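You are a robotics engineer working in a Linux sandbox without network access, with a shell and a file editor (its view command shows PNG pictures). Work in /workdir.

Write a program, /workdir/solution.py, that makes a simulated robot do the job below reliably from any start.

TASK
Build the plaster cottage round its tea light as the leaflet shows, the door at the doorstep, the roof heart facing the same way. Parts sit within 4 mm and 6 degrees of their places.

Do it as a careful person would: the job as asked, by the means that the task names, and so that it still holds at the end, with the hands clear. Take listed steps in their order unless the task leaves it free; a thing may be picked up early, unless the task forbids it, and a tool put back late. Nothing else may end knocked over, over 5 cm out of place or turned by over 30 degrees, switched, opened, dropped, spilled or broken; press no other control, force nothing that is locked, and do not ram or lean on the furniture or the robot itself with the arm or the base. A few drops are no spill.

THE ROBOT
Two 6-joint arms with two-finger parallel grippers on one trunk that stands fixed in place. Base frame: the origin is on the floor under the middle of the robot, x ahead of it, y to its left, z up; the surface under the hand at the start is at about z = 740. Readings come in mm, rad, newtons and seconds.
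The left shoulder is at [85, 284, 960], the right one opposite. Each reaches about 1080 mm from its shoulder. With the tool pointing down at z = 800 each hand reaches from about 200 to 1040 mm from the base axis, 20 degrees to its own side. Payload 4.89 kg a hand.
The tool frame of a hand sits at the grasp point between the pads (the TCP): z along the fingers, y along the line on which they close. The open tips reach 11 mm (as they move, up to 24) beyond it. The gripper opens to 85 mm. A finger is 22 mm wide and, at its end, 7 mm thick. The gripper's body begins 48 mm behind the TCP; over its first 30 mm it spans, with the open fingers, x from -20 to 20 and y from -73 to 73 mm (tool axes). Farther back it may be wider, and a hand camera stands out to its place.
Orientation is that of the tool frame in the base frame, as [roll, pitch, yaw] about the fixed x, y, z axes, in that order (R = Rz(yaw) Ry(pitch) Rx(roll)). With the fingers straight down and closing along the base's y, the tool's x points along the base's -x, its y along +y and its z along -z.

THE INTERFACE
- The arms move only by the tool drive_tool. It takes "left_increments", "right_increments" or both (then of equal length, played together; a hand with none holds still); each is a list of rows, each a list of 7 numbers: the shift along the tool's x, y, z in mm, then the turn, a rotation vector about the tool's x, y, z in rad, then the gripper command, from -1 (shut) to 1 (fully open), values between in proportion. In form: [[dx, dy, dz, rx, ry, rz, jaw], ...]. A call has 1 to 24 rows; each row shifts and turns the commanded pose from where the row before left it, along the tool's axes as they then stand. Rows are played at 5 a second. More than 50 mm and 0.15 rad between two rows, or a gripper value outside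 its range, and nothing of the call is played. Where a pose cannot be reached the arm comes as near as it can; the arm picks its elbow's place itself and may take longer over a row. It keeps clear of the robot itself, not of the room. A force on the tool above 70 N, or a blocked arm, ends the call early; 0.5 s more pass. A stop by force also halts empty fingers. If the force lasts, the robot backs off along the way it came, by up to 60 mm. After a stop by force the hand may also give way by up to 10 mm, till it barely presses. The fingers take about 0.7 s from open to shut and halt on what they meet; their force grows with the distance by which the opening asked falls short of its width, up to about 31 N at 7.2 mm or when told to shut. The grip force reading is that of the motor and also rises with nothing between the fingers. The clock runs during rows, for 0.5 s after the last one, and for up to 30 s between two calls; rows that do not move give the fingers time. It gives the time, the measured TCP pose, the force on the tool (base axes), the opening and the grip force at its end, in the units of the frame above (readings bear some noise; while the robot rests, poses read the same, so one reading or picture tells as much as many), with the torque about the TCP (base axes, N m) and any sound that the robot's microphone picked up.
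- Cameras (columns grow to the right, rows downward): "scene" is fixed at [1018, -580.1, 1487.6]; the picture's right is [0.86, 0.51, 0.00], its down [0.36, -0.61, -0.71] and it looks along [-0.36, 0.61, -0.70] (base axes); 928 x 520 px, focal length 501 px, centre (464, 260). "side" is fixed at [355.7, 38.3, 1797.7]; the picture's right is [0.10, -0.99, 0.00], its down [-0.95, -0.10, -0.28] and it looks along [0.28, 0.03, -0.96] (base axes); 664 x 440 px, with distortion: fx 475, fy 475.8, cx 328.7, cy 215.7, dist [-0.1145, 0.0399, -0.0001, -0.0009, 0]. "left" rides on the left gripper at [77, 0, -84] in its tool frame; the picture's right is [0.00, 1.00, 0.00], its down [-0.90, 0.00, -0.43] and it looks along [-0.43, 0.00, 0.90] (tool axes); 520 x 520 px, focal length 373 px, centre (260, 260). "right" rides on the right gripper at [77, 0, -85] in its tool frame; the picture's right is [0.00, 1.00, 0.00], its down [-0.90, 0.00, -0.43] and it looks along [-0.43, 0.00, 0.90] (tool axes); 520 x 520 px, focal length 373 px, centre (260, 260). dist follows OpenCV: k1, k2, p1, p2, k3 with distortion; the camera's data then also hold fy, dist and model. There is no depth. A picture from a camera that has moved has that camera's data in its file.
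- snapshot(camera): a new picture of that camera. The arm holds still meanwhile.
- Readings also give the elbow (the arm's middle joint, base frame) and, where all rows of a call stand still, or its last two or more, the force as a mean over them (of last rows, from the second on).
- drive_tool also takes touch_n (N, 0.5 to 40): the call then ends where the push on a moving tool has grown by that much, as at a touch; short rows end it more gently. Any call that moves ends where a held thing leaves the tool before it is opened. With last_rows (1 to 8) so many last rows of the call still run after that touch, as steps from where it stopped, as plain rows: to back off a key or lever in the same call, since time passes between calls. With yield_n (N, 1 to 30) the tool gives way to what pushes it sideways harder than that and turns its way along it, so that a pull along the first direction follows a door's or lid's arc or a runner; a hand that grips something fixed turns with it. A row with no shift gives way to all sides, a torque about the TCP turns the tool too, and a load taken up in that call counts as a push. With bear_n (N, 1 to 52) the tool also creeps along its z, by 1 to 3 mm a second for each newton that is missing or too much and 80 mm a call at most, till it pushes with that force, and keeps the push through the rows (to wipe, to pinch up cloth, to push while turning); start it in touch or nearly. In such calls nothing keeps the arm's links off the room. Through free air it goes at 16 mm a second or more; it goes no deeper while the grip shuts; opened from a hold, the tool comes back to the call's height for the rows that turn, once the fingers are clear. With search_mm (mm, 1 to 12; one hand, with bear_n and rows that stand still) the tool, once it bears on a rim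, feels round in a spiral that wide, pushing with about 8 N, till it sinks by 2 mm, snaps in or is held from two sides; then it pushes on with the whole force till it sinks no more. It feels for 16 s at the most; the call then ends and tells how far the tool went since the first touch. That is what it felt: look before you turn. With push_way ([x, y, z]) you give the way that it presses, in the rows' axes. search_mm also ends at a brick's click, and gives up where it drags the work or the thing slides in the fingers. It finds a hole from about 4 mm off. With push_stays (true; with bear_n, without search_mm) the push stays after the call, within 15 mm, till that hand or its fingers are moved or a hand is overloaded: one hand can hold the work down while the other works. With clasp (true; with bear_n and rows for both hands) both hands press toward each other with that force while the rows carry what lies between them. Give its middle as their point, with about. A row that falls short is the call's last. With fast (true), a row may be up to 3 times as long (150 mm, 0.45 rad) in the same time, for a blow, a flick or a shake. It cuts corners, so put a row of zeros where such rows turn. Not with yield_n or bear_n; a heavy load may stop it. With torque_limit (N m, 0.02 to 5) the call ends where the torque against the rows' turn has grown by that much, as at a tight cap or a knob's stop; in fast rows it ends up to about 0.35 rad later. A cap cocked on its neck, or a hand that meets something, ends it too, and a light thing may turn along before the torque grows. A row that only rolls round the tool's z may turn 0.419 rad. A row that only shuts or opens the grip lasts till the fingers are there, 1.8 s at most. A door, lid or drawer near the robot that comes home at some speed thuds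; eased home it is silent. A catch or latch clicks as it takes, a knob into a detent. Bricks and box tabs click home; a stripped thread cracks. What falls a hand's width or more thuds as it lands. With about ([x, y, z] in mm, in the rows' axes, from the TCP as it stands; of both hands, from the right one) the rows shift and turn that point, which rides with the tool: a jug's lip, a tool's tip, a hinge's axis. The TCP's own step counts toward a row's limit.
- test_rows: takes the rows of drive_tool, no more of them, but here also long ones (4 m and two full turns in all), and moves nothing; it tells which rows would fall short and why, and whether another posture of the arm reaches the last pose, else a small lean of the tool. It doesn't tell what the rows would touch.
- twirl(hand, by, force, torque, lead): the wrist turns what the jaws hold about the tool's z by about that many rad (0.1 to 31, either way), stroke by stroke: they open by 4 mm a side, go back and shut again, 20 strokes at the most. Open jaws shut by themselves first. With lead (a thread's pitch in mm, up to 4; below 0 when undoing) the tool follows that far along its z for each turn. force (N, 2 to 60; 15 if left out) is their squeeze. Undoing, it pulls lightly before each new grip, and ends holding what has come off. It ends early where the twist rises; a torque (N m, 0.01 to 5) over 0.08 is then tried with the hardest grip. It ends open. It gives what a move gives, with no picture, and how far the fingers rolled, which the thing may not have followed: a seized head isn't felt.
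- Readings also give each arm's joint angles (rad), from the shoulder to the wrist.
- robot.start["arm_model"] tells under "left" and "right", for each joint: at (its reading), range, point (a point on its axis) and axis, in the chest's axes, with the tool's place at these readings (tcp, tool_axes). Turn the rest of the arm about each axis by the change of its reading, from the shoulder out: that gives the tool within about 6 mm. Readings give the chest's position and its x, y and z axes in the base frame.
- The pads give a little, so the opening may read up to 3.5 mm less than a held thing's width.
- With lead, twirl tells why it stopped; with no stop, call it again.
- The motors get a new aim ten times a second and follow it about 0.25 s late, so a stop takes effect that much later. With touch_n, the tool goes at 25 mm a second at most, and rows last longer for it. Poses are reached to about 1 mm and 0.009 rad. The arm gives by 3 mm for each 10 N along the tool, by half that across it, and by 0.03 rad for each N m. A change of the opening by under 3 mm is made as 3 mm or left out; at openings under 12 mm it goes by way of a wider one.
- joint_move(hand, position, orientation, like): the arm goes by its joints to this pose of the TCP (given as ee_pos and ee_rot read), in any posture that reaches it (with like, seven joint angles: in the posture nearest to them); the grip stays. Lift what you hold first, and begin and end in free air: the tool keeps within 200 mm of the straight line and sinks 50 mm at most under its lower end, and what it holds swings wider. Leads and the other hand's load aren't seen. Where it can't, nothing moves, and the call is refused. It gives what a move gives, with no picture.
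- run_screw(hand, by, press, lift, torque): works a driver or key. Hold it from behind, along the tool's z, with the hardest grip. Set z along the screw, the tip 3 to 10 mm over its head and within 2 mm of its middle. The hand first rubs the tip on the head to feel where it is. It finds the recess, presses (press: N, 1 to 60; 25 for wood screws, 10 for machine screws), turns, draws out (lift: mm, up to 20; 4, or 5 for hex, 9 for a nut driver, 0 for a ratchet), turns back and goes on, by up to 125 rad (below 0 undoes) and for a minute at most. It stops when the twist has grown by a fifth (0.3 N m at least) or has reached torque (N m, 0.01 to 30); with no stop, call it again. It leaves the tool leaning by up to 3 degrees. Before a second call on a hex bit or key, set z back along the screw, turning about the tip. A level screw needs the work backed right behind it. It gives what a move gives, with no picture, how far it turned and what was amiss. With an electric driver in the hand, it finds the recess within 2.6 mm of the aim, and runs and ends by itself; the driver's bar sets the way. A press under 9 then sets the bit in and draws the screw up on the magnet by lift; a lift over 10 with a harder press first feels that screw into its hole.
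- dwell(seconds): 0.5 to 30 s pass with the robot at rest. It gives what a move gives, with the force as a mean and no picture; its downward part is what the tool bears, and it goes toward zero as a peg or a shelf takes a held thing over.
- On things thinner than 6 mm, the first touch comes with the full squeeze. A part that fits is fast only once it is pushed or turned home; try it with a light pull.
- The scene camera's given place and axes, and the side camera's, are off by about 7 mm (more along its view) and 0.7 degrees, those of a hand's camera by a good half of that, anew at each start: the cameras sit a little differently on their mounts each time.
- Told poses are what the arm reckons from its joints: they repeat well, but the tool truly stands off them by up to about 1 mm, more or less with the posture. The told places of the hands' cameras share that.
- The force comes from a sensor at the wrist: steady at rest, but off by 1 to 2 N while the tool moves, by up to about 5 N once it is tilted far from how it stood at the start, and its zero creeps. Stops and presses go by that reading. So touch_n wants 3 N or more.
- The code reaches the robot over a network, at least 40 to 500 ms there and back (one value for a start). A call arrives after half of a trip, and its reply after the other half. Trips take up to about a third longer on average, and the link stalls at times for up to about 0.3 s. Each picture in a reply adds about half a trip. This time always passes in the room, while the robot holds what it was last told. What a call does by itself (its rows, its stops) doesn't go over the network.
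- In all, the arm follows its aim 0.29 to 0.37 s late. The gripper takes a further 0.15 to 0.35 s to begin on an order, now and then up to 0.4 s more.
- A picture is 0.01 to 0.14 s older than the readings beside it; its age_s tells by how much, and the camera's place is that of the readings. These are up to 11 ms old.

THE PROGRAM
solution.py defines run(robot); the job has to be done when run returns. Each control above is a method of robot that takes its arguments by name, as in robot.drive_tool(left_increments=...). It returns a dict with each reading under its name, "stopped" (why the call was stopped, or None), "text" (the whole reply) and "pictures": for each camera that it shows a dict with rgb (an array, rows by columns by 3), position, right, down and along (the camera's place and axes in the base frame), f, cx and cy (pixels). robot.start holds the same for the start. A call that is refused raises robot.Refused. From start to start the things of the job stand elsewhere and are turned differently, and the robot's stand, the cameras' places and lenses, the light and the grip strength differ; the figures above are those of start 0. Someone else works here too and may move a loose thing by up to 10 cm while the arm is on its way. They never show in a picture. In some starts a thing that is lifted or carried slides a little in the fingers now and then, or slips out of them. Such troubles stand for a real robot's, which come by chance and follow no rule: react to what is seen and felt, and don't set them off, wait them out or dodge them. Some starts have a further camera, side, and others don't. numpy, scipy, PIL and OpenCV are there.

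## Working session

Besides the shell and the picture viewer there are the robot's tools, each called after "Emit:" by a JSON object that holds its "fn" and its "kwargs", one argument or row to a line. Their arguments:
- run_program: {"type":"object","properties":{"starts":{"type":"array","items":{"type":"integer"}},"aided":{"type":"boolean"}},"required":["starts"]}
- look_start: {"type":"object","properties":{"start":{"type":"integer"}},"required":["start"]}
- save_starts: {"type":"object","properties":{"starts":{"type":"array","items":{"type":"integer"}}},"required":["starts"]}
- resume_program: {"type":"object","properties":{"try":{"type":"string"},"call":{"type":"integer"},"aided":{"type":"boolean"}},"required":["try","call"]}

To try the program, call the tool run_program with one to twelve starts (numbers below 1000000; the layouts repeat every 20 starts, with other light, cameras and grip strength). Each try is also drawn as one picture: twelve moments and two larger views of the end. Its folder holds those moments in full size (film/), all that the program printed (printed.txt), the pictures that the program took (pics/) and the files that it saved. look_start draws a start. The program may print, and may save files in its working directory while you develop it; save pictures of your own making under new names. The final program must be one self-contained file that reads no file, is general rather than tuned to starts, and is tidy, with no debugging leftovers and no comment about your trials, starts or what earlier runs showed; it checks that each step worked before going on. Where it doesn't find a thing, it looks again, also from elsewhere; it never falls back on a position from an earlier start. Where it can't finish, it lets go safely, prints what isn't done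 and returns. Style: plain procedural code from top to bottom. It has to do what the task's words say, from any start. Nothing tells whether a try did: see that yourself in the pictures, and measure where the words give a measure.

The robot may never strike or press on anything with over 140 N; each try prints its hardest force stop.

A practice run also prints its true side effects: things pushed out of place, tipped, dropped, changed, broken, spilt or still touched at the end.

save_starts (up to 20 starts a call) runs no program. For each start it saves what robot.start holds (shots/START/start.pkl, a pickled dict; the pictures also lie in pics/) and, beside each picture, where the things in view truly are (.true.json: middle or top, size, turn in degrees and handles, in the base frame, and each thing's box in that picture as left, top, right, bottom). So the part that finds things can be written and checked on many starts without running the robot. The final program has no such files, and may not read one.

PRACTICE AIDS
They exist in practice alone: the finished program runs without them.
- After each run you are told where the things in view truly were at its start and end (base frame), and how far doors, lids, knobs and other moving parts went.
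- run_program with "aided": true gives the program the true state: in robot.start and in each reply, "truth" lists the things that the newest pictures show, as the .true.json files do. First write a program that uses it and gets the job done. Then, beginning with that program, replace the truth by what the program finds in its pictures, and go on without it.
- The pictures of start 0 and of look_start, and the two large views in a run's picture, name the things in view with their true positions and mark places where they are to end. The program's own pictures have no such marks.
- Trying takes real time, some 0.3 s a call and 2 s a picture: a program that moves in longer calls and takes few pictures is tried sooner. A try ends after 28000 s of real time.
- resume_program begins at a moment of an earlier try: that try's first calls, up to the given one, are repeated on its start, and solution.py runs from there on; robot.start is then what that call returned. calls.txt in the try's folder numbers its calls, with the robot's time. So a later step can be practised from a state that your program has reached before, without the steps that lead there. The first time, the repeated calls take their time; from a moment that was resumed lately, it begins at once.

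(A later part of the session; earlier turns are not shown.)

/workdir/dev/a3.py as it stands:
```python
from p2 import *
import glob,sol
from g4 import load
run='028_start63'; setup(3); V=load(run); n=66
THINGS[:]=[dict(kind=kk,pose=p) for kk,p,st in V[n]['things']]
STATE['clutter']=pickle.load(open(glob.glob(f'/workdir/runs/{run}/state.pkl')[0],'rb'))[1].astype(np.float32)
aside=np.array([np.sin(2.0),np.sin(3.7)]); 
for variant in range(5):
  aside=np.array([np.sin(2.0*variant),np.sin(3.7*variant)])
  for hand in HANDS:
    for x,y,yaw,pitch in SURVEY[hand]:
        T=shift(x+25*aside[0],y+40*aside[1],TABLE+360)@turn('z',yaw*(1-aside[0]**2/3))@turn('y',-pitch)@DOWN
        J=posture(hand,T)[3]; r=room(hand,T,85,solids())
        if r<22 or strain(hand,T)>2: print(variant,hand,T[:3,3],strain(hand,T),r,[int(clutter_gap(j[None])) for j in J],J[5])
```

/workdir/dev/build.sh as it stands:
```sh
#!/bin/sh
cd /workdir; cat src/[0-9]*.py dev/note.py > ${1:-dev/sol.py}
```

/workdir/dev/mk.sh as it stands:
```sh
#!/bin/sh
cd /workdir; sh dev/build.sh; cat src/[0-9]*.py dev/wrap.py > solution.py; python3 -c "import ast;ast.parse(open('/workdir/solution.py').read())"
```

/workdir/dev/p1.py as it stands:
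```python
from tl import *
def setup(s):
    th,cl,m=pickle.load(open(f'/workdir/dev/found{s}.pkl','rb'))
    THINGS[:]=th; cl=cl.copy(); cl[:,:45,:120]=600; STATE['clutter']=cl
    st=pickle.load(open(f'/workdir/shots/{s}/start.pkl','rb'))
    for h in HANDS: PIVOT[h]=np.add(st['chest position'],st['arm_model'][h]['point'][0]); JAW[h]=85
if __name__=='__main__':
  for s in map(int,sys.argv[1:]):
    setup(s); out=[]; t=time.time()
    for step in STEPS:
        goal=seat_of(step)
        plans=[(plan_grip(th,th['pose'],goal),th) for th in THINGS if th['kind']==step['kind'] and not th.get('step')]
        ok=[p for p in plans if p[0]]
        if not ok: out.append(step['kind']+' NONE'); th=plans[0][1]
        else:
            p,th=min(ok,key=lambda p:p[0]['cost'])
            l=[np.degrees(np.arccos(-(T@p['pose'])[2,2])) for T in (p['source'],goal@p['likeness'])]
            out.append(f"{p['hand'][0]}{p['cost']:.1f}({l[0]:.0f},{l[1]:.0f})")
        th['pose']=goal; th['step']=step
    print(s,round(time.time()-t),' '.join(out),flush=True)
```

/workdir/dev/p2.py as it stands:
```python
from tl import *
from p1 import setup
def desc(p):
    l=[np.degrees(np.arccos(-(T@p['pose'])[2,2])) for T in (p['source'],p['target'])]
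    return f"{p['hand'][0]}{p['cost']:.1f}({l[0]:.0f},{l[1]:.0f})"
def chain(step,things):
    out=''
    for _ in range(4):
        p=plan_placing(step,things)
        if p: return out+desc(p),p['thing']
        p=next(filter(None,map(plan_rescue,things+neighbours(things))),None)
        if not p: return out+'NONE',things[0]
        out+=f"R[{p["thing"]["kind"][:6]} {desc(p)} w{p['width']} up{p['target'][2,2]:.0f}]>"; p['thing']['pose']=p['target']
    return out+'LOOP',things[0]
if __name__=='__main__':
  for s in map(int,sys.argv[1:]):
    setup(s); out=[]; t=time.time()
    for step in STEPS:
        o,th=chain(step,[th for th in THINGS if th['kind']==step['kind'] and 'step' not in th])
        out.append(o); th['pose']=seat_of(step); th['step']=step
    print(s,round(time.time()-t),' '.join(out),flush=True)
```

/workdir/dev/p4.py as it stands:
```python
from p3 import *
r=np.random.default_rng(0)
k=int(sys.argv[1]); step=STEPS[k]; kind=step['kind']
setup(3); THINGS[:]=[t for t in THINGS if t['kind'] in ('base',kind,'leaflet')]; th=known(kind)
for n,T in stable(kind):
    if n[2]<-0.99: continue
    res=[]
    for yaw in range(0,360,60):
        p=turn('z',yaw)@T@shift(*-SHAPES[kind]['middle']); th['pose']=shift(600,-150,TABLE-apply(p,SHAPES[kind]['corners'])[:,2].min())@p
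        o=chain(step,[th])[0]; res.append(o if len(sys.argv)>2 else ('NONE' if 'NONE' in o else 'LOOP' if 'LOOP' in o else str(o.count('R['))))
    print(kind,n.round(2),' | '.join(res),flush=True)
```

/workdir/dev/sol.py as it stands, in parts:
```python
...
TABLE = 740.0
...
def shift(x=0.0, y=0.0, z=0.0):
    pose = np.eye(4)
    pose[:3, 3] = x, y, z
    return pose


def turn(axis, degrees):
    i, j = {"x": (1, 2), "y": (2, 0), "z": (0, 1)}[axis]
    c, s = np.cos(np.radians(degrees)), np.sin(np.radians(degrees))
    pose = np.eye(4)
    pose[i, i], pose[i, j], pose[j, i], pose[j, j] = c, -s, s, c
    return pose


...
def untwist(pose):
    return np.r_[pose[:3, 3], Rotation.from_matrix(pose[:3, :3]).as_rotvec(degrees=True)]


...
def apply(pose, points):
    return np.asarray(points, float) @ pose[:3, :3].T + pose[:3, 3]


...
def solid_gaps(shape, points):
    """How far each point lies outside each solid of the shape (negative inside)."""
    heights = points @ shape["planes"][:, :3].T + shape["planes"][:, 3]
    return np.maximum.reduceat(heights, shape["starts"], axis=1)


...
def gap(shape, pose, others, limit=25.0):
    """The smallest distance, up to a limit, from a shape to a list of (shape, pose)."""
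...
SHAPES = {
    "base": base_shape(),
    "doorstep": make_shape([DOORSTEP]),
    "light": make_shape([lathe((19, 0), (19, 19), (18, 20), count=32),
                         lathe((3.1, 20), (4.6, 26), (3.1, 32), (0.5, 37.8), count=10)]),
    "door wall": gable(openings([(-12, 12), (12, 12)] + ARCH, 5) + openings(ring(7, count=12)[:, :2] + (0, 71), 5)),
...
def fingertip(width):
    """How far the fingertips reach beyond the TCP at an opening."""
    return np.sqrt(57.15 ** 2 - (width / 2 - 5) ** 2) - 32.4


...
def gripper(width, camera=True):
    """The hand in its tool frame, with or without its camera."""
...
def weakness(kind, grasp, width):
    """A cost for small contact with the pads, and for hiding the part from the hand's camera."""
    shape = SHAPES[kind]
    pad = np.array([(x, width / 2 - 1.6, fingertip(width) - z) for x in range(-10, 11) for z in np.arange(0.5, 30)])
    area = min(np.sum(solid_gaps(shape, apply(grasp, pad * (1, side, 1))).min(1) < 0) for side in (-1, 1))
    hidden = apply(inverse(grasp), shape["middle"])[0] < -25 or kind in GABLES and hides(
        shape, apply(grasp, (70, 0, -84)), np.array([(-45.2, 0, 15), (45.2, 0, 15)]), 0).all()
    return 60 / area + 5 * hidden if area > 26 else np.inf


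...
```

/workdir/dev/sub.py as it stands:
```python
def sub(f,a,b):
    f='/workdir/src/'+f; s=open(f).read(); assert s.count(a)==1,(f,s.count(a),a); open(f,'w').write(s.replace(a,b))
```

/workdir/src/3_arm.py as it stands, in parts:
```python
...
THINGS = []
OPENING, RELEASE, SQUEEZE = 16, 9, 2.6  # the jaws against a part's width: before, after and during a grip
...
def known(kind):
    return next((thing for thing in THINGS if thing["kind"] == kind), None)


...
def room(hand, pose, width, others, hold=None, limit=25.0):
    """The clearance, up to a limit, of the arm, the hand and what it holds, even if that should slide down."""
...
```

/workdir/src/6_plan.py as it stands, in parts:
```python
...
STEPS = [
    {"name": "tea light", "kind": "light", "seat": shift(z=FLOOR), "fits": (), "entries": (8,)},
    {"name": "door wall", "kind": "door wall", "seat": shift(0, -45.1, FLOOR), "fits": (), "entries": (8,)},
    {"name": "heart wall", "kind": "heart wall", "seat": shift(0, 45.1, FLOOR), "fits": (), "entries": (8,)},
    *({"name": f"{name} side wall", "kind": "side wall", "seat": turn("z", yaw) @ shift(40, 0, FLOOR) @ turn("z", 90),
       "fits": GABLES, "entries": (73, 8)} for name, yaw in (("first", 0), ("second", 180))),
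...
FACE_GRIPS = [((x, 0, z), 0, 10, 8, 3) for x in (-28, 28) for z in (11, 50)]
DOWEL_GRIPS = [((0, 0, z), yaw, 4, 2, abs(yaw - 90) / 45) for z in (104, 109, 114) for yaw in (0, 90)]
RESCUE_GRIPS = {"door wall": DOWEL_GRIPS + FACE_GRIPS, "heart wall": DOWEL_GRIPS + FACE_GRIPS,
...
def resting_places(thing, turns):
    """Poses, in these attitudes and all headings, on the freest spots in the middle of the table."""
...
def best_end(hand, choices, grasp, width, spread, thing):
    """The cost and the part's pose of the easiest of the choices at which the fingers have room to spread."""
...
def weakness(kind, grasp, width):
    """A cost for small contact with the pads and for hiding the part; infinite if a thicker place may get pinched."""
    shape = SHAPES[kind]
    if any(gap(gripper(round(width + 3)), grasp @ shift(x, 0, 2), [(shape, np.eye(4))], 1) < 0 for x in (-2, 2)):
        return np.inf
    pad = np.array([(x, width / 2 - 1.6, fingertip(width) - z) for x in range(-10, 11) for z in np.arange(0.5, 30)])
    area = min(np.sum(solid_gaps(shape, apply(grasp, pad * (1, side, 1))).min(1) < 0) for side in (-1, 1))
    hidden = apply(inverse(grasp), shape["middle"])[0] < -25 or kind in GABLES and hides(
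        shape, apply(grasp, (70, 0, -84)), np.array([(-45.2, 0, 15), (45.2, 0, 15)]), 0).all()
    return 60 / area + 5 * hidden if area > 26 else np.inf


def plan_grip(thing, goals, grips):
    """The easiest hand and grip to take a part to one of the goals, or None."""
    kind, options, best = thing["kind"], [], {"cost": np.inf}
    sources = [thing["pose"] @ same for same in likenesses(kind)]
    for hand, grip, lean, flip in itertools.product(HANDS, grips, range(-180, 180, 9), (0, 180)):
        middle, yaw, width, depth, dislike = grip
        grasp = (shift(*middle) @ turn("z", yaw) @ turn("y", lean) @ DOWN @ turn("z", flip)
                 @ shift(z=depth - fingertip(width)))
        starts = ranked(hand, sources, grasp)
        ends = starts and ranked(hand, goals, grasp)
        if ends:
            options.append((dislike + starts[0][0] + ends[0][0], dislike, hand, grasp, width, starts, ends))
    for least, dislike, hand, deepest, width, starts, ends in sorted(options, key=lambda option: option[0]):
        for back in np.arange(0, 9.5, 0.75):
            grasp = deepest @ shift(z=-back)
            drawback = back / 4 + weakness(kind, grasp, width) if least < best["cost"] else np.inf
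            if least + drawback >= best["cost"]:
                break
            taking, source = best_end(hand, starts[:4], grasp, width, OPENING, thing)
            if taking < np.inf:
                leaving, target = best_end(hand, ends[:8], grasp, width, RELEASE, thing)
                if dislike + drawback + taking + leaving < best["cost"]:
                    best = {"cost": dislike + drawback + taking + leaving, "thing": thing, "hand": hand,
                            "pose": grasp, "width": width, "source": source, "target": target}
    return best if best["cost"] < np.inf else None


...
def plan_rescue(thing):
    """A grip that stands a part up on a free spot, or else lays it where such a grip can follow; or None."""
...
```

```bash
cd /workdir; sh dev/build.sh; cd dev; export OMP_NUM_THREADS=1; (python3 p2.py 0 1 2 3 4 5 6 7 8 9 > p2a.txt 2>&1 &) ; python3 p2.py 10 11 12 13 14 15 16 17 18 19 > p2b.txt 2>&1; sleep 20; cut -c1-260 p2a.txt p2b.txt; python3 a3.py; python3 p4.py 1 v | cut -c1-600
```

```text
0 16 r1.3(9,9) l1.6(9,9) l1.0(9,9) l3.0(9,9) l0.6(0,0) R[slab r2.5(0,0) w47.7 up1]>R[slab r2.5(0,0) w47.7 up1]>R[slab r2.5(0,0) w47.7 up1]>R[slab r2.5(0,0) w47.7 up1]>LOOP R[slab l2.7(0,0) w47.7 up1]>R[slab l2.5(0,0) w47.7 up1]>R[slab l2.5(0,0) w47.7 up1]>R[sl
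/workdir/dev/p2.py:4: RuntimeWarning: invalid value encountered in arccos
  l=[np.degrees(np.arccos(-(T@p['pose'])[2,2])) for T in (p['source'],p['target'])]
1 17 r0.7(nan,0) l1.1(9,9) l1.0(9,9) l0.4(0,0) l0.7(9,9) R[slab r2.5(0,0) w47.7 up1]>R[slab r2.6(0,0) w47.7 up1]>R[slab r2.6(0,0) w47.7 up1]>R[slab r2.6(0,0) w47.7 up1]>LOOP R[slab r6.5(18,18) w47.7 up1]>R[slab r2.6(0,0) w47.7 up1]>R[slab r2.6(0,0) w47.7 up1]>
2 13 l0.7(0,0) l1.1(9,9) l1.2(9,9) l0.5(0,0) l0.5(0,0) R[slab r2.5(0,0) w47.7 up1]>R[slab r2.5(0,0) w47.7 up1]>R[slab r2.5(0,0) w47.7 up1]>R[slab r2.5(0,0) w47.7 up1]>LOOP R[slab r2.6(0,0) w47.7 up1]>R[slab r2.5(0,0) w47.7 up1]>R[slab r2.5(0,0) w47.7 up1]>R[sl
3 17 l0.4(0,nan) l1.1(9,9) l1.1(9,9) l0.5(0,nan) l0.7(9,9) R[slab r2.5(nan,0) w47.7 up1]>R[slab r2.5(0,0) w47.7 up1]>R[slab r2.5(0,0) w47.7 up1]>R[slab r2.5(0,0) w47.7 up1]>LOOP R[slab r6.5(18,18) w47.7 up1]>R[slab r2.5(0,0) w47.7 up1]>R[slab r2.5(0,0) w47.7 u
4 16 r0.7(nan,0) l1.0(9,9) l0.9(9,9) l0.5(nan,0) l0.8(9,9) R[slab r2.5(0,0) w47.7 up1]>R[slab r2.5(0,0) w47.7 up1]>R[slab r2.5(0,0) w47.7 up1]>R[slab r2.5(0,0) w47.7 up1]>LOOP R[slab r2.5(0,0) w47.7 up1]>R[slab r2.5(0,0) w47.7 up1]>R[slab r2.5(0,0) w47.7 up1]>
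5 15 l0.8(0,0) l1.2(9,9) l1.2(9,9) l0.5(0,0) l0.5(0,0) R[slab r2.6(nan,0) w47.7 up1]>R[slab r2.5(0,0) w47.7 up1]>R[slab r2.5(0,0) w47.7 up1]>R[slab r2.5(0,0) w47.7 up1]>LOOP R[slab r2.6(nan,0) w47.7 up1]>R[slab r2.6(0,0) w47.7 up1]>R[slab r2.6(0,0) w47.7 up1]>
6 16 l1.5(9,9) l1.2(9,9) l1.2(9,9) l0.5(0,0) l0.4(0,0) R[slab r6.7(18,18) w47.7 up1]>R[slab r2.5(0,0) w47.7 up1]>R[slab r2.5(0,0) w47.7 up1]>R[slab r2.5(0,0) w47.7 up1]>LOOP R[slab r2.5(0,0) w47.7 up1]>R[slab r2.5(0,0) w47.7 up1]>R[slab r2.5(0,0) w47.7 up1]>R[
7 15 r1.6(9,9) l1.1(9,9) l1.2(9,9) l0.5(0,0) l0.5(0,0) R[slab r2.7(0,0) w47.7 up1]>R[slab r2.5(0,0) w47.7 up1]>R[slab r2.5(0,0) w47.7 up1]>R[slab r2.5(0,0) w47.7 up1]>LOOP R[slab r2.7(0,0) w47.7 up1]>R[slab r2.5(0,0) w47.7 up1]>R[slab r2.5(0,0) w47.7 up1]>R[sl
8 14 r0.5(0,0) l1.1(9,9) l1.1(9,9) l0.5(0,0) l0.5(0,0) R[slab r2.5(0,0) w47.7 up1]>R[slab r2.5(0,0) w47.7 up1]>R[slab r2.5(0,0) w47.7 up1]>R[slab r2.5(0,0) w47.7 up1]>LOOP R[slab r2.6(0,0) w47.7 up1]>R[slab r2.5(0,0) w47.7 up1]>R[slab r2.5(0,0) w47.7 up1]>R[sl
9 15 r0.5(0,0) l1.1(9,9) l1.3(9,9) l0.5(0,0) l0.5(0,0) R[slab r2.6(0,0) w47.7 up1]>R[slab r2.5(0,0) w47.7 up1]>R[slab r2.5(0,0) w47.7 up1]>R[slab r2.5(0,0) w47.7 up1]>LOOP R[slab l3.4(0,0) w47.7 up1]>R[slab r2.8(0,0) w47.7 up1]>R[slab r2.5(0,0) w47.7 up1]>R[sl
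/workdir/dev/p2.py:4: RuntimeWarning: invalid value encountered in arccos
  l=[np.degrees(np.arccos(-(T@p['pose'])[2,2])) for T in (p['source'],p['target'])]
10 18 r0.6(0,0) l1.1(9,9) l1.2(9,9) l0.4(nan,0) l0.5(0,0) R[slab r2.8(0,0) w47.7 up1]>R[slab r2.5(0,0) w47.7 up1]>R[slab r2.5(0,0) w47.7 up1]>R[slab r2.5(0,0) w47.7 up1]>LOOP R[slab r2.5(0,0) w47.7 up1]>R[slab r2.5(0,0) w47.7 up1]>R[slab r2.5(0,0) w47.7 up1]>R
11 17 l0.6(0,0) l0.8(9,9) l0.8(9,9) l0.6(nan,0) l0.6(nan,0) R[slab l2.6(0,0) w47.7 up1]>R[slab l2.5(0,0) w47.7 up1]>R[slab l2.5(0,0) w47.7 up1]>R[slab l2.5(0,0) w47.7 up1]>LOOP R[slab r2.5(0,0) w47.7 up1]>R[slab r2.5(0,0) w47.7 up1]>R[slab r2.5(0,0) w47.7 up1]
12 12 l0.7(0,0) l1.1(9,9) l1.2(9,9) l0.4(0,0) l0.5(0,0) R[slab r2.6(0,0) w47.7 up1]>R[slab r2.6(0,0) w47.7 up1]>R[slab r2.6(0,0) w47.7 up1]>R[slab r2.6(0,0) w47.7 up1]>LOOP R[slab r2.6(0,0) w47.7 up1]>R[slab r2.6(0,0) w47.7 up1]>R[slab r2.6(0,0) w47.7 up1]>R[s
13 15 r3.2(18,18) l1.2(9,9) l1.2(9,9) l0.5(0,0) l0.7(9,9) R[slab r2.7(0,0) w47.7 up1]>R[slab r2.5(0,0) w47.7 up1]>R[slab r2.5(0,0) w47.7 up1]>R[slab r2.5(0,0) w47.7 up1]>LOOP R[slab l2.8(0,0) w47.7 up1]>R[slab r2.7(0,0) w47.7 up1]>R[slab r2.5(0,0) w47.7 up1]>R
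14 11 l0.4(0,0) l1.2(9,9) l1.2(9,9) l0.4(0,0) l0.4(0,0) R[slab l2.6(0,0) w47.7 up1]>R[slab l2.5(0,0) w47.7 up1]>R[slab l2.5(0,0) w47.7 up1]>R[slab l2.5(0,0) w47.7 up1]>LOOP R[slab r2.7(0,0) w47.7 up1]>R[slab r2.5(0,0) w47.7 up1]>R[slab r2.5(0,0) w47.7 up1]>R[s
15 15 r0.9(0,0) l0.9(9,9) l0.8(9,9) l0.5(0,0) l0.6(0,0) R[slab l2.5(0,0) w47.7 up1]>R[slab l2.6(0,0) w47.7 up1]>R[slab l2.6(0,0) w47.7 up1]>R[slab l2.6(0,0) w47.7 up1]>LOOP R[slab l2.6(0,0) w47.7 up1]>R[slab l2.6(0,0) w47.7 up1]>R[slab l2.6(0,0) w47.7 up1]>R[s
16 16 r0.6(0,0) l1.1(9,9) l1.0(9,9) l0.4(0,0) l0.5(0,0) R[slab r4.9(18,18) w47.7 up1]>R[slab r2.5(0,0) w47.7 up1]>R[slab r2.5(0,0) w47.7 up1]>R[slab r2.5(0,0) w47.7 up1]>LOOP R[slab r2.5(nan,0) w47.7 up1]>R[slab r2.5(0,0) w47.7 up1]>R[slab r2.5(0,0) w47.7 up1]
17 14 r1.3(9,9) l1.0(9,9) l1.1(9,9) l0.6(0,0) l0.6(0,0) R[slab r2.8(0,0) w47.7 up1]>R[slab r2.6(0,0) w47.7 up1]>R[slab r2.6(0,0) w47.7 up1]>R[slab r2.6(0,0) w47.7 up1]>LOOP R[slab r2.6(0,0) w47.7 up1]>R[slab r2.5(0,0) w47.7 up1]>R[slab r2.5(0,0) w47.7 up1]>R[s
18 17 l0.5(0,0) l1.1(9,9) l1.2(9,9) l0.4(0,0) l0.5(0,0) R[slab r2.5(0,0) w47.7 up1]>R[slab r2.5(0,0) w47.7 up1]>R[slab r2.5(0,0) w47.7 up1]>R[slab r2.5(0,0) w47.7 up1]>LOOP R[slab l19.2(54,54) w47.7 up1]>R[slab r2.6(0,0) w47.7 up1]>R[slab r2.5(0,0) w47.7 up1]>
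19 13 r0.5(0,0) l1.1(9,9) l0.9(9,9) l0.6(0,0) l0.6(0,0) R[slab l2.7(0,0) w47.7 up1]>R[slab l2.5(0,0) w47.7 up1]>R[slab l2.5(0,0) w47.7 up1]>R[slab l2.5(0,0) w47.7 up1]>LOOP R[slab r2.5(0,0) w47.7 up1]>R[slab r2.5(0,0) w47.7 up1]>R[slab r2.5(0,0) w47.7 up1]>R[s
2 left [ 741.08  370.95 1100.  ] 0.0 21.0 [216, 225, 234, 177, 123, 69, 99, 108, 117, 126, 138, 147, 156] [ 578.3   526.07 1321.64]
4 right [ 764.73   -8.47 1100.  ] 2.5896930176911837 25.0 [330, 387, 438, 410, 390, 366, 378, 435, 492, 554, 600, 600, 600] [ 729.99 -198.25 1342.  ]
door wall [-0. -1.  0.] R[door w r15.6(36,54) w4 up1]>l1.2(9,9) | R[door w r15.4(36,54) w4 up1]>l1.2(9,9) | R[door w r15.3(36,54) w4 up1]>l1.2(9,9) | R[door w r15.5(36,54) w4 up1]>l1.2(9,9) | R[door w r15.5(36,54) w4 up1]>l1.2(9,9) | R[door w r15.4(36,54) w4 up1]>l1.2(9,9)
```

```bash
cd /workdir/dev; cat > e1.py <<'EOF'
from sub import sub
sub('6_plan.py', '''    """A cost for small contact with the pads and for hiding the part; infinite if a thicker place may get pinched."""
    shape = SHAPES[kind]
    if any(gap(gripper(round(width + 3)), grasp @ shift(x, 0, 2), [(shape, np.eye(4))], 1) < 0 for x in (-2, 2)):
        return np.inf
''', '''    """A cost for small contact with the pads and for hiding the part; infinite if a dowel grip may crush plaster."""
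    shape = SHAPES[kind]
    if width < 6 and any(gap(gripper(7), grasp @ shift(x, 0, 2), [(shape, np.eye(4))], 1) < 0 for x in (-2, 2)):
        return np.inf
''')
EOF
python3 e1.py; cd /workdir; sh dev/build.sh; cd dev; export OMP_NUM_THREADS=1; (python3 p2.py 0 1 2 3 4 5 6 7 8 9 > p2a.txt 2>&1 &) ; python3 p2.py 10 11 12 13 14 15 16 17 18 19 > p2b.txt 2>&1; sleep 10; cat p2a.txt p2b.txt | grep -c -E "NONE|LOOP"; cat p2a.txt p2b.txt | grep "R\[" | cut -c1-200; cat > p6.py <<'EOF'
from p3 import *
step=STEPS[1]; kind=step['kind']
setup(3); THINGS[:]=[t for t in THINGS if t['kind'] in ('base',kind,'leaflet')]; th=known(kind)
for x,y in ((600,-150),(800,100),(480,200)):
  for yaw in range(0,360,90):
    p=turn('z',yaw)@turn('x',90)@shift(*-SHAPES[kind]['middle']); th['pose']=shift(x,y,TABLE-apply(p,SHAPES[kind]['corners'])[:,2].min())@p
    r=plan_rescue(th)
    print(x,y,yaw,r and (r['hand'],round(r['cost'],1),r['width'],untwist(r['pose']).round(0),r['target'][2,2].round(1)))
EOF
python3 p6.py
```

```text
0
6 5 l1.5(9,9) l1.2(9,9) l1.2(9,9) l0.5(0,0) l0.4(0,0) l2.3(9,26) R[slab r3.2(18,18) w22 up1]>l2.2(9,26) l1.2(0,0) r11.7(36,36) l0.5(0,0)
600 -150 0 ('right', np.float64(15.6), 4, array([ -0., -23., 130., -95.,  95.,  48.]), np.float64(1.0))
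600 -150 90 ('right', np.float64(15.3), 4, array([ -0., -23., 130., -95.,  95.,  48.]), np.float64(1.0))
600 -150 180 ('right', np.float64(15.5), 4, array([ -0., -23., 130., -95.,  95.,  48.]), np.float64(1.0))
600 -150 270 ('right', np.float64(15.3), 4, array([ -0., -23., 130., -95., -95., -48.]), np.float64(1.0))
800 100 0 ('right', np.float64(15.7), 4, array([ -0., -23., 130., -95., -95., -48.]), np.float64(1.0))
800 100 90 ('left', np.float64(5.8), 4, array([ -0., -23., 114., -69.,  69.,  69.]), np.float64(0.0))
800 100 180 ('left', np.float64(15.6), 4, array([ -0., -23., 130., -95., -95., -48.]), np.float64(1.0))
800 100 270 ('left', np.float64(8.5), 4, array([  0.,  23., 114.,  69., -69.,  69.]), np.float64(0.0))
480 200 0 ('left', np.float64(15.5), 4, array([ -0., -23., 130., -95.,  95.,  48.]), np.float64(1.0))
480 200 90 ('left', np.float64(15.3), 4, array([ -0., -23., 130., -95.,  95.,  48.]), np.float64(1.0))
480 200 180 ('left', np.float64(18.5), 4, array([ -0., -23., 130., -95.,  95.,  48.]), np.float64(1.0))
480 200 270 ('right', np.float64(16.5), 4, array([ -0., -23., 130., -95., -95., -48.]), np.float64(1.0))
```

```bash
cd /workdir/dev; export OMP_NUM_THREADS=1; cat > p7.py <<'EOF'
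from p3 import *
step=STEPS[1]; kind=step['kind']
setup(3); THINGS[:]=[t for t in THINGS if t['kind'] in ('base',kind,'leaflet')]; th=known(kind)
p=turn('z',0)@turn('x',90)@shift(*-SHAPES[kind]['middle']); th['pose']=shift(600,-150,TABLE-apply(p,SHAPES[kind]['corners'])[:,2].min())@p
st=resting_places(th,[np.eye(4)])
for z in (100,102,104,106,109,112,114):
    r=plan_grip(th,st,[((0,0,z),90,4,2,0)])
    if r:
        g=r['pose']; shape=SHAPES[kind]; width=4
        pad = np.array([(x, width / 2 - 1.6, fingertip(width) - zz) for x in range(-10, 11) for zz in np.arange(0.5, 30)])
        area = min(np.sum(solid_gaps(shape, apply(g, pad * (1, side, 1))).min(1) < 0) for side in (-1, 1))
        print(z,round(r['cost'],1),untwist(g).round(0),area,apply(g,[(-11,0,fingertip(4)),(11,0,fingertip(4))]).round(1).tolist())
    else: print(z,None)
EOF
python3 p7.py
```

```text
100 None
102 None
104 None
106 None
109 None
112 15.8 [  0.  21. 133. 101. 101. -42.] 27 [[0.0, -3.9, 123.7], [-0.0, 11.7, 108.1]]
114 15.6 [ -0. -23. 130. -95.  95.  48.] 27 [[0.0, 3.8, 124.8], [-0.0, -9.1, 107.0]]
```

```bash
cd /workdir/dev; export OMP_NUM_THREADS=1; cat >> p7.py <<'EOF'
r=plan_grip(th,st,[((0,0,114),90,4,2,0)])
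for dz in (0,-3,-5,-8,-10):
    g=shift(z=dz)@r['pose']; hand=r['hand']
    print(dz,weakness(kind,g,4),[round(gap(gripper(7), g @ shift(x, 0, 2), [(shape, np.eye(4))], 1),2) for x in (-2,2)], best_end(hand,[(0,r['source'])],g,4,OPENING,th)[0],best_end(hand,[(0,r['target'])],g,4,RELEASE,th)[0],
      room(hand,r['target']@g,13,[(shape,r['target'])],limit=2))
EOF
python3 p7.py | tail -5
```

```text
0 7.222222222222222 [np.float64(0.5), np.float64(0.5)] 0.0 0.0 2
-3 6.463414634146341 [np.float64(0.5), np.float64(0.5)] 0.0 0.0 2
-5 6.395348837209302 [np.float64(0.5), np.float64(0.5)] 0.0 0.0 2
-8 6.363636363636363 [np.float64(0.5), np.float64(0.5)] 0.0 0.0 2
-10 6.363636363636363 [np.float64(0.03), np.float64(0.03)] 0.0 0.0 2
```

```bash
cd /workdir/dev; cat > e1.py <<'EOF'
from sub import sub
sub('6_plan.py', '''    """A cost for small contact with the pads and for hiding the part; infinite if a dowel grip may crush plaster."""
    shape = SHAPES[kind]
    if width < 6 and any(gap(gripper(7), grasp @ shift(x, 0, 2), [(shape, np.eye(4))], 1) < 0 for x in (-2, 2)):
        return np.inf
''', '''    """A cost for small contact with the pads, and for hiding the part from the hand's camera."""
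    shape = SHAPES[kind]
''')
sub('6_plan.py', '''def plan_grip(''', '''def crushes(kind, grasp, width):
    """Whether fingers that shut on a thin dowel could catch the plaster beside it."""
    return width < 6 and any(gap(gripper(7), grasp @ shift(x, 0, 2), [(SHAPES[kind], np.eye(4))], 1) < 0 for x in (-2, 2))


def plan_grip(''')
sub('6_plan.py', '''                break
            taking, source''', '''                break
            if crushes(kind, grasp, width):
                continue
            taking, source''')
sub('6_plan.py', "for z in (104, 109, 114) for yaw in (0, 90)]", "for z in (106, 113) for yaw in (0, 90)]")
EOF
python3 e1.py; cd /workdir; sh dev/build.sh; cd dev; export OMP_NUM_THREADS=1; python3 p6.py; sed -n 1,200p sab.py 2>/dev/null | head -70; ls
```

```text
600 -150 0 ('right', np.float64(14.7), 4, array([ -0., -23., 122., -95.,  95.,  48.]), np.float64(1.0))
600 -150 90 ('right', np.float64(14.5), 4, array([ -0., -23., 122., -95.,  95.,  48.]), np.float64(1.0))
600 -150 180 ('right', np.float64(14.6), 4, array([ -0., -23., 122., -95.,  95.,  48.]), np.float64(1.0))
600 -150 270 ('right', np.float64(14.5), 4, array([ -0., -23., 122., -95., -95., -48.]), np.float64(1.0))
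800 100 0 ('right', np.float64(14.9), 4, array([ -0., -23., 122., -95., -95., -48.]), np.float64(1.0))
800 100 90 ('left', np.float64(5.7), 4, array([ -0., -23., 113., -69.,  69.,  69.]), np.float64(0.0))
800 100 180 ('left', np.float64(14.7), 4, array([ -0., -23., 122., -95., -95., -48.]), np.float64(1.0))
800 100 270 ('left', np.float64(8.0), 4, array([ -0., -23., 113., -69., -69., -69.]), np.float64(0.0))
480 200 0 ('left', np.float64(14.6), 4, array([ -0., -23., 122., -95.,  95.,  48.]), np.float64(1.0))
480 200 90 ('left', np.float64(14.5), 4, array([ -0., -23., 122., -95.,  95.,  48.]), np.float64(1.0))
480 200 180 ('left', np.float64(14.7), 4, array([ -0., -23., 122., -95.,  95.,  48.]), np.float64(1.0))
480 200 270 ('right', np.float64(15.6), 4, array([ -0., -23., 122., -95., -95., -48.]), np.float64(1.0))


# practice only: lets parts fall on purpose, to exercise the recovery
_insert, _inspect = insert, inspect
PLAN = {}
def fall(hand):
    w = JAW[hand]; set_jaw(hand, w + 12); drive(hand, [tool_pose(hand)] * 3); set_jaw(hand, w)
def insert(hand, step):
    mode = PLAN.get(step["name"])
    if mode not in ("flat", "over", "mid", "beside", "early", "lift"): return _insert(hand, step)
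    del PLAN[step["name"]]
    hold = HELD[hand]; r = np.random.default_rng(int(STATE["reading"]["time"]))
    goal = shift(z=step["entries"][0] + 22 + hold["sag"]) @ hold["grasp"]["target"] @ inverse(hold["pose"])
    if mode == "flat":
        goal = shift(z=60) @ free_spot(hand, ()) @ inverse(hold["pose"]) @ turn("x", r.choice([-30, 30]))
    elif mode in ("early", "lift"):
        goal = shift(*r.uniform(-1, 1, 2) * (15 if mode == "early" else 1.5), r.uniform(0, 15)) @ tool_pose(hand) @ twist([0, 0, 0, *r.uniform(-1, 1, 3) * (12 if mode == "early" else 2)])
        move(hand, goal, 8); note("!! SAB", mode); fall(hand); return False
    elif mode in ("mid", "beside"):
        way = route(hand, tool_pose(hand), goal)
        d = np.array([np.linalg.norm((p - goal)[:2, 3]) for p in way])
        goal = way[np.abs(d - (r.uniform(100, 200) if mode == "mid" else r.uniform(30, 80))).argmin()]
    else:
        goal = shift(*r.uniform(-8, 8, 2), 5) @ goal
    travel(hand, goal); note("!! SAB", mode); fall(hand)
    return False
def inspect(hand, thing, step):
    if PLAN.get(step["name"]) == "tip":
        del PLAN[step["name"]]
        top = raised(tool_pose(hand), -LOOK); set_jaw(hand, 19); move(hand, top, 8)
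        move(hand, top @ shift(y=22), 2); note("!! SAB tip"); set_jaw(hand, 40); lift(hand, LOOK); set_jaw(hand, 85)
    return _inspect(hand, thing, step)
_run2 = run
def run(robot):
    c = next(t["centre"] for t in robot.start["truth"] if t["name"] == "cottage base")
    PLAN.update(min(SAB, key=lambda s: np.hypot(s[0] - c[0], s[1] - c[1]))[2])
    _run2(robot)
2_vision_old.py
a1.py
a2.py
a3.py
ba.py
build.sh
cal3.pkl
cams.py
diag.py
e1.py
e2.py
e3.py
e4.py
e5.py
e6.py
e7.py
e8.py
ev.py
f1.py
f2.py
f3.py
f4.py
f5.py
found0.pkl
found1.pkl
found10.pkl
found11.pkl
found12.pkl
found13.pkl
found14.pkl
found15.pkl
found16.pkl
found17.pkl
found18.pkl
found19.pkl
found2.pkl
found3.pkl
found4.pkl
found5.pkl
found6.pkl
found7.pkl
found8.pkl
found9.pkl
g1.py
g2.py
g3.py
g4.py
g5.py
g6.py
g7.py
h1.py
h2.py
h3.py
h4.py
h5.py
h6.py
holds.pkl
l1.py
lg.sh
lib0.py
m.png
m2.png
m3.png
mk.sh
mksab.py
mont.py
mv.py
mv2.py
mvc.py
n1.py
n2.py
note.py
o1.txt
o2.txt
p1.py
p2.py
p2a.txt
p2b.txt
p3.py
p4.py
p5.py
p6.py
p7.py
r1.py
r2.py
r5.py
r6.py
r7.py
rect.py
sab.py
scenes0.png
scenes12.png
scenes16.png
scenes4.png
scenes8.png
sol.py
src_021
st.py
sub.py
summ.py
t1.py
t2.py
t3.py
tl.py
tr.py
v.py
wrap.py
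z.py
```

```bash
cd /workdir; sh dev/mk.sh; cat dev/wrap.py; cat dev/st.py; cat dev/ev.py | head -40
```

```text
import pickle, traceback, os, re
LOG = open("log.txt", "w")
VIEWS = []
FITS = []
TRUTH = []
CALLS = [0]
def note(*a):
    print(*[np.round(x, 2) if isinstance(x, (np.ndarray, float, np.floating)) else x for x in a], file=LOG, flush=True)
np.set_printoptions(suppress=True, linewidth=200)
class Spy:
    def __init__(self, robot): self.robot = robot; self.start = robot.start; self.Refused = robot.Refused
    def __getattr__(self, name):
        def call(**k):
            r = getattr(self.robot, name)(**k); CALLS[0] += 1
            m = re.search(r"heard[^\n]*", r.get("text", ""))
            if m: note("!! SOUND", m.group(0), "call", CALLS[0])
            if name == "snapshot": TRUTH[:] = [r.get("truth")]
            return r
        return call
_take_view, _fit, _run = take_view, fit, run
def take_view(hand):
    v = _take_view(hand); v["n"] = len(VIEWS); v["time"] = STATE["reading"]["time"]
    VIEWS.append({**v, "image": v["image"].astype(np.uint8), "mount": MOUNT[hand].copy(), "truth": TRUTH[0], "call": CALLS[0],
                  "things": [(t["kind"], t["pose"].copy(), t.get("step", {}).get("name")) for t in THINGS],
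                  "held": {h: (HELD[h]["thing"]["kind"], HELD[h]["pose"].copy()) for h in HELD}})
    note("  view", v["n"], hand, v["time"], "call", CALLS[0])
    return v
def fit(shape, pose, sigma, views, others=(), frame=None, wide=True):
    r = _fit(shape, pose, sigma, views, others, frame, wide)
    if 0 < len(views) <= 4:
        for v in views:
            idx, w = visible_edges(shape, r[0], v, others)
            FITS.append((v["n"], next((k for k in SHAPES if SHAPES[k] is shape), "cottage"), r[1], pose, r[0],
                         project(v, apply(inverse(camera_pose(v)) @ r[0], shape["points"][idx])).astype(np.float32)))
    return r
def run(robot):
    try:
        _run(Spy(robot))
    except Exception:
        note(traceback.format_exc()); print("CRASH", traceback.format_exc()[-300:])
    note("end", STATE["reading"]["time"])
    pickle.dump((VIEWS, FITS), open("views.pkl", "wb"))
    pickle.dump((THINGS, STATE["clutter"].astype(np.float16), MOUNT, PIVOT, LENS), open("state.pkl", "wb"))
"""st.py run : one compact line per start"""
import sys,glob,re
for d in sorted(glob.glob(f'/workdir/runs/{sys.argv[1]}*'),key=lambda d:int(d.split('start')[-1])):
    out=[];cur=None
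    for l in open(d+'/log.txt'):
        if l.startswith('====='): out.append('|'+''.join(w[0] for w in l.split()[1:-1])+':')
        elif l.startswith('lowered'):
            h=float(re.search(r'\) (\S+)',l).group(1)); out.append('.' if h<2 else f'({h:.0f})')
        elif 'SLID' in l:
            if not(out and out[-1].startswith('S')): v=l[l.index('[')+1:l.index(']')].split(); out.append(f'S[{float(v[0]):.0f},{float(v[2]):.0f},{float(v[4]):.0f}]')
        elif l.startswith('second look'): out.append('2')
        elif l.startswith('set down'): out.append(' down'+l.split()[2][0])
        elif l.startswith('found'): out.append(' found')
        elif l.startswith('doorstep'): out.append('ds'+'/'.join(l.split()[1:]))
        elif 'left the tool' in l: out.append('DROP')
        elif l.startswith('stock'): out.append(' survey ')
        elif l.startswith('missing') and '[]' not in l: out.append('miss'+l[7:].strip()[:40])
        elif l.startswith('!!'): out.append('!'+l[3:].strip()[:22]+'!')
        elif l.startswith('no way'): out.append('noway')
        elif l.startswith('pick') and float(re.search(r'(left|right) (\S+)',l).group(2))<0.75: out.append('P'+re.search(r'(left|right) (\S+)',l).group(2))
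        elif l.startswith('Traceback'): out.append('CRASH')
        elif l.startswith('end'): out.append(' t='+l.split()[1])
    print(d.split('start')[-1],''.join(out)[:int(sys.argv[2]) if len(sys.argv)>2 else 330])
"""ev.py run.. : the believed base pose against the truth of the first views (aided runs) or the saved truth"""
from tl import *
import os
for r in sys.argv[1:]:
  out=[]
  for d in sorted(glob.glob(f'/workdir/runs/{r}_start*'),key=lambda d:int(d.split('start')[-1])):
    if not os.path.exists(d+'/state.pkl'): continue
    s=int(d.split('start')[-1]); th=pickle.load(open(d+'/state.pkl','rb'))[0]
    b=next(t for t in th if t['kind']=='base')['pose']; t=next(t for t in truth(s%20) if t['name']=='cottage base')
    out.append(f"{s}:{(np.degrees(np.arctan2(b[1,0],b[0,0]))-t['yaw']+90)%360-90:.0f}")
  print(r,' '.join(out))
```

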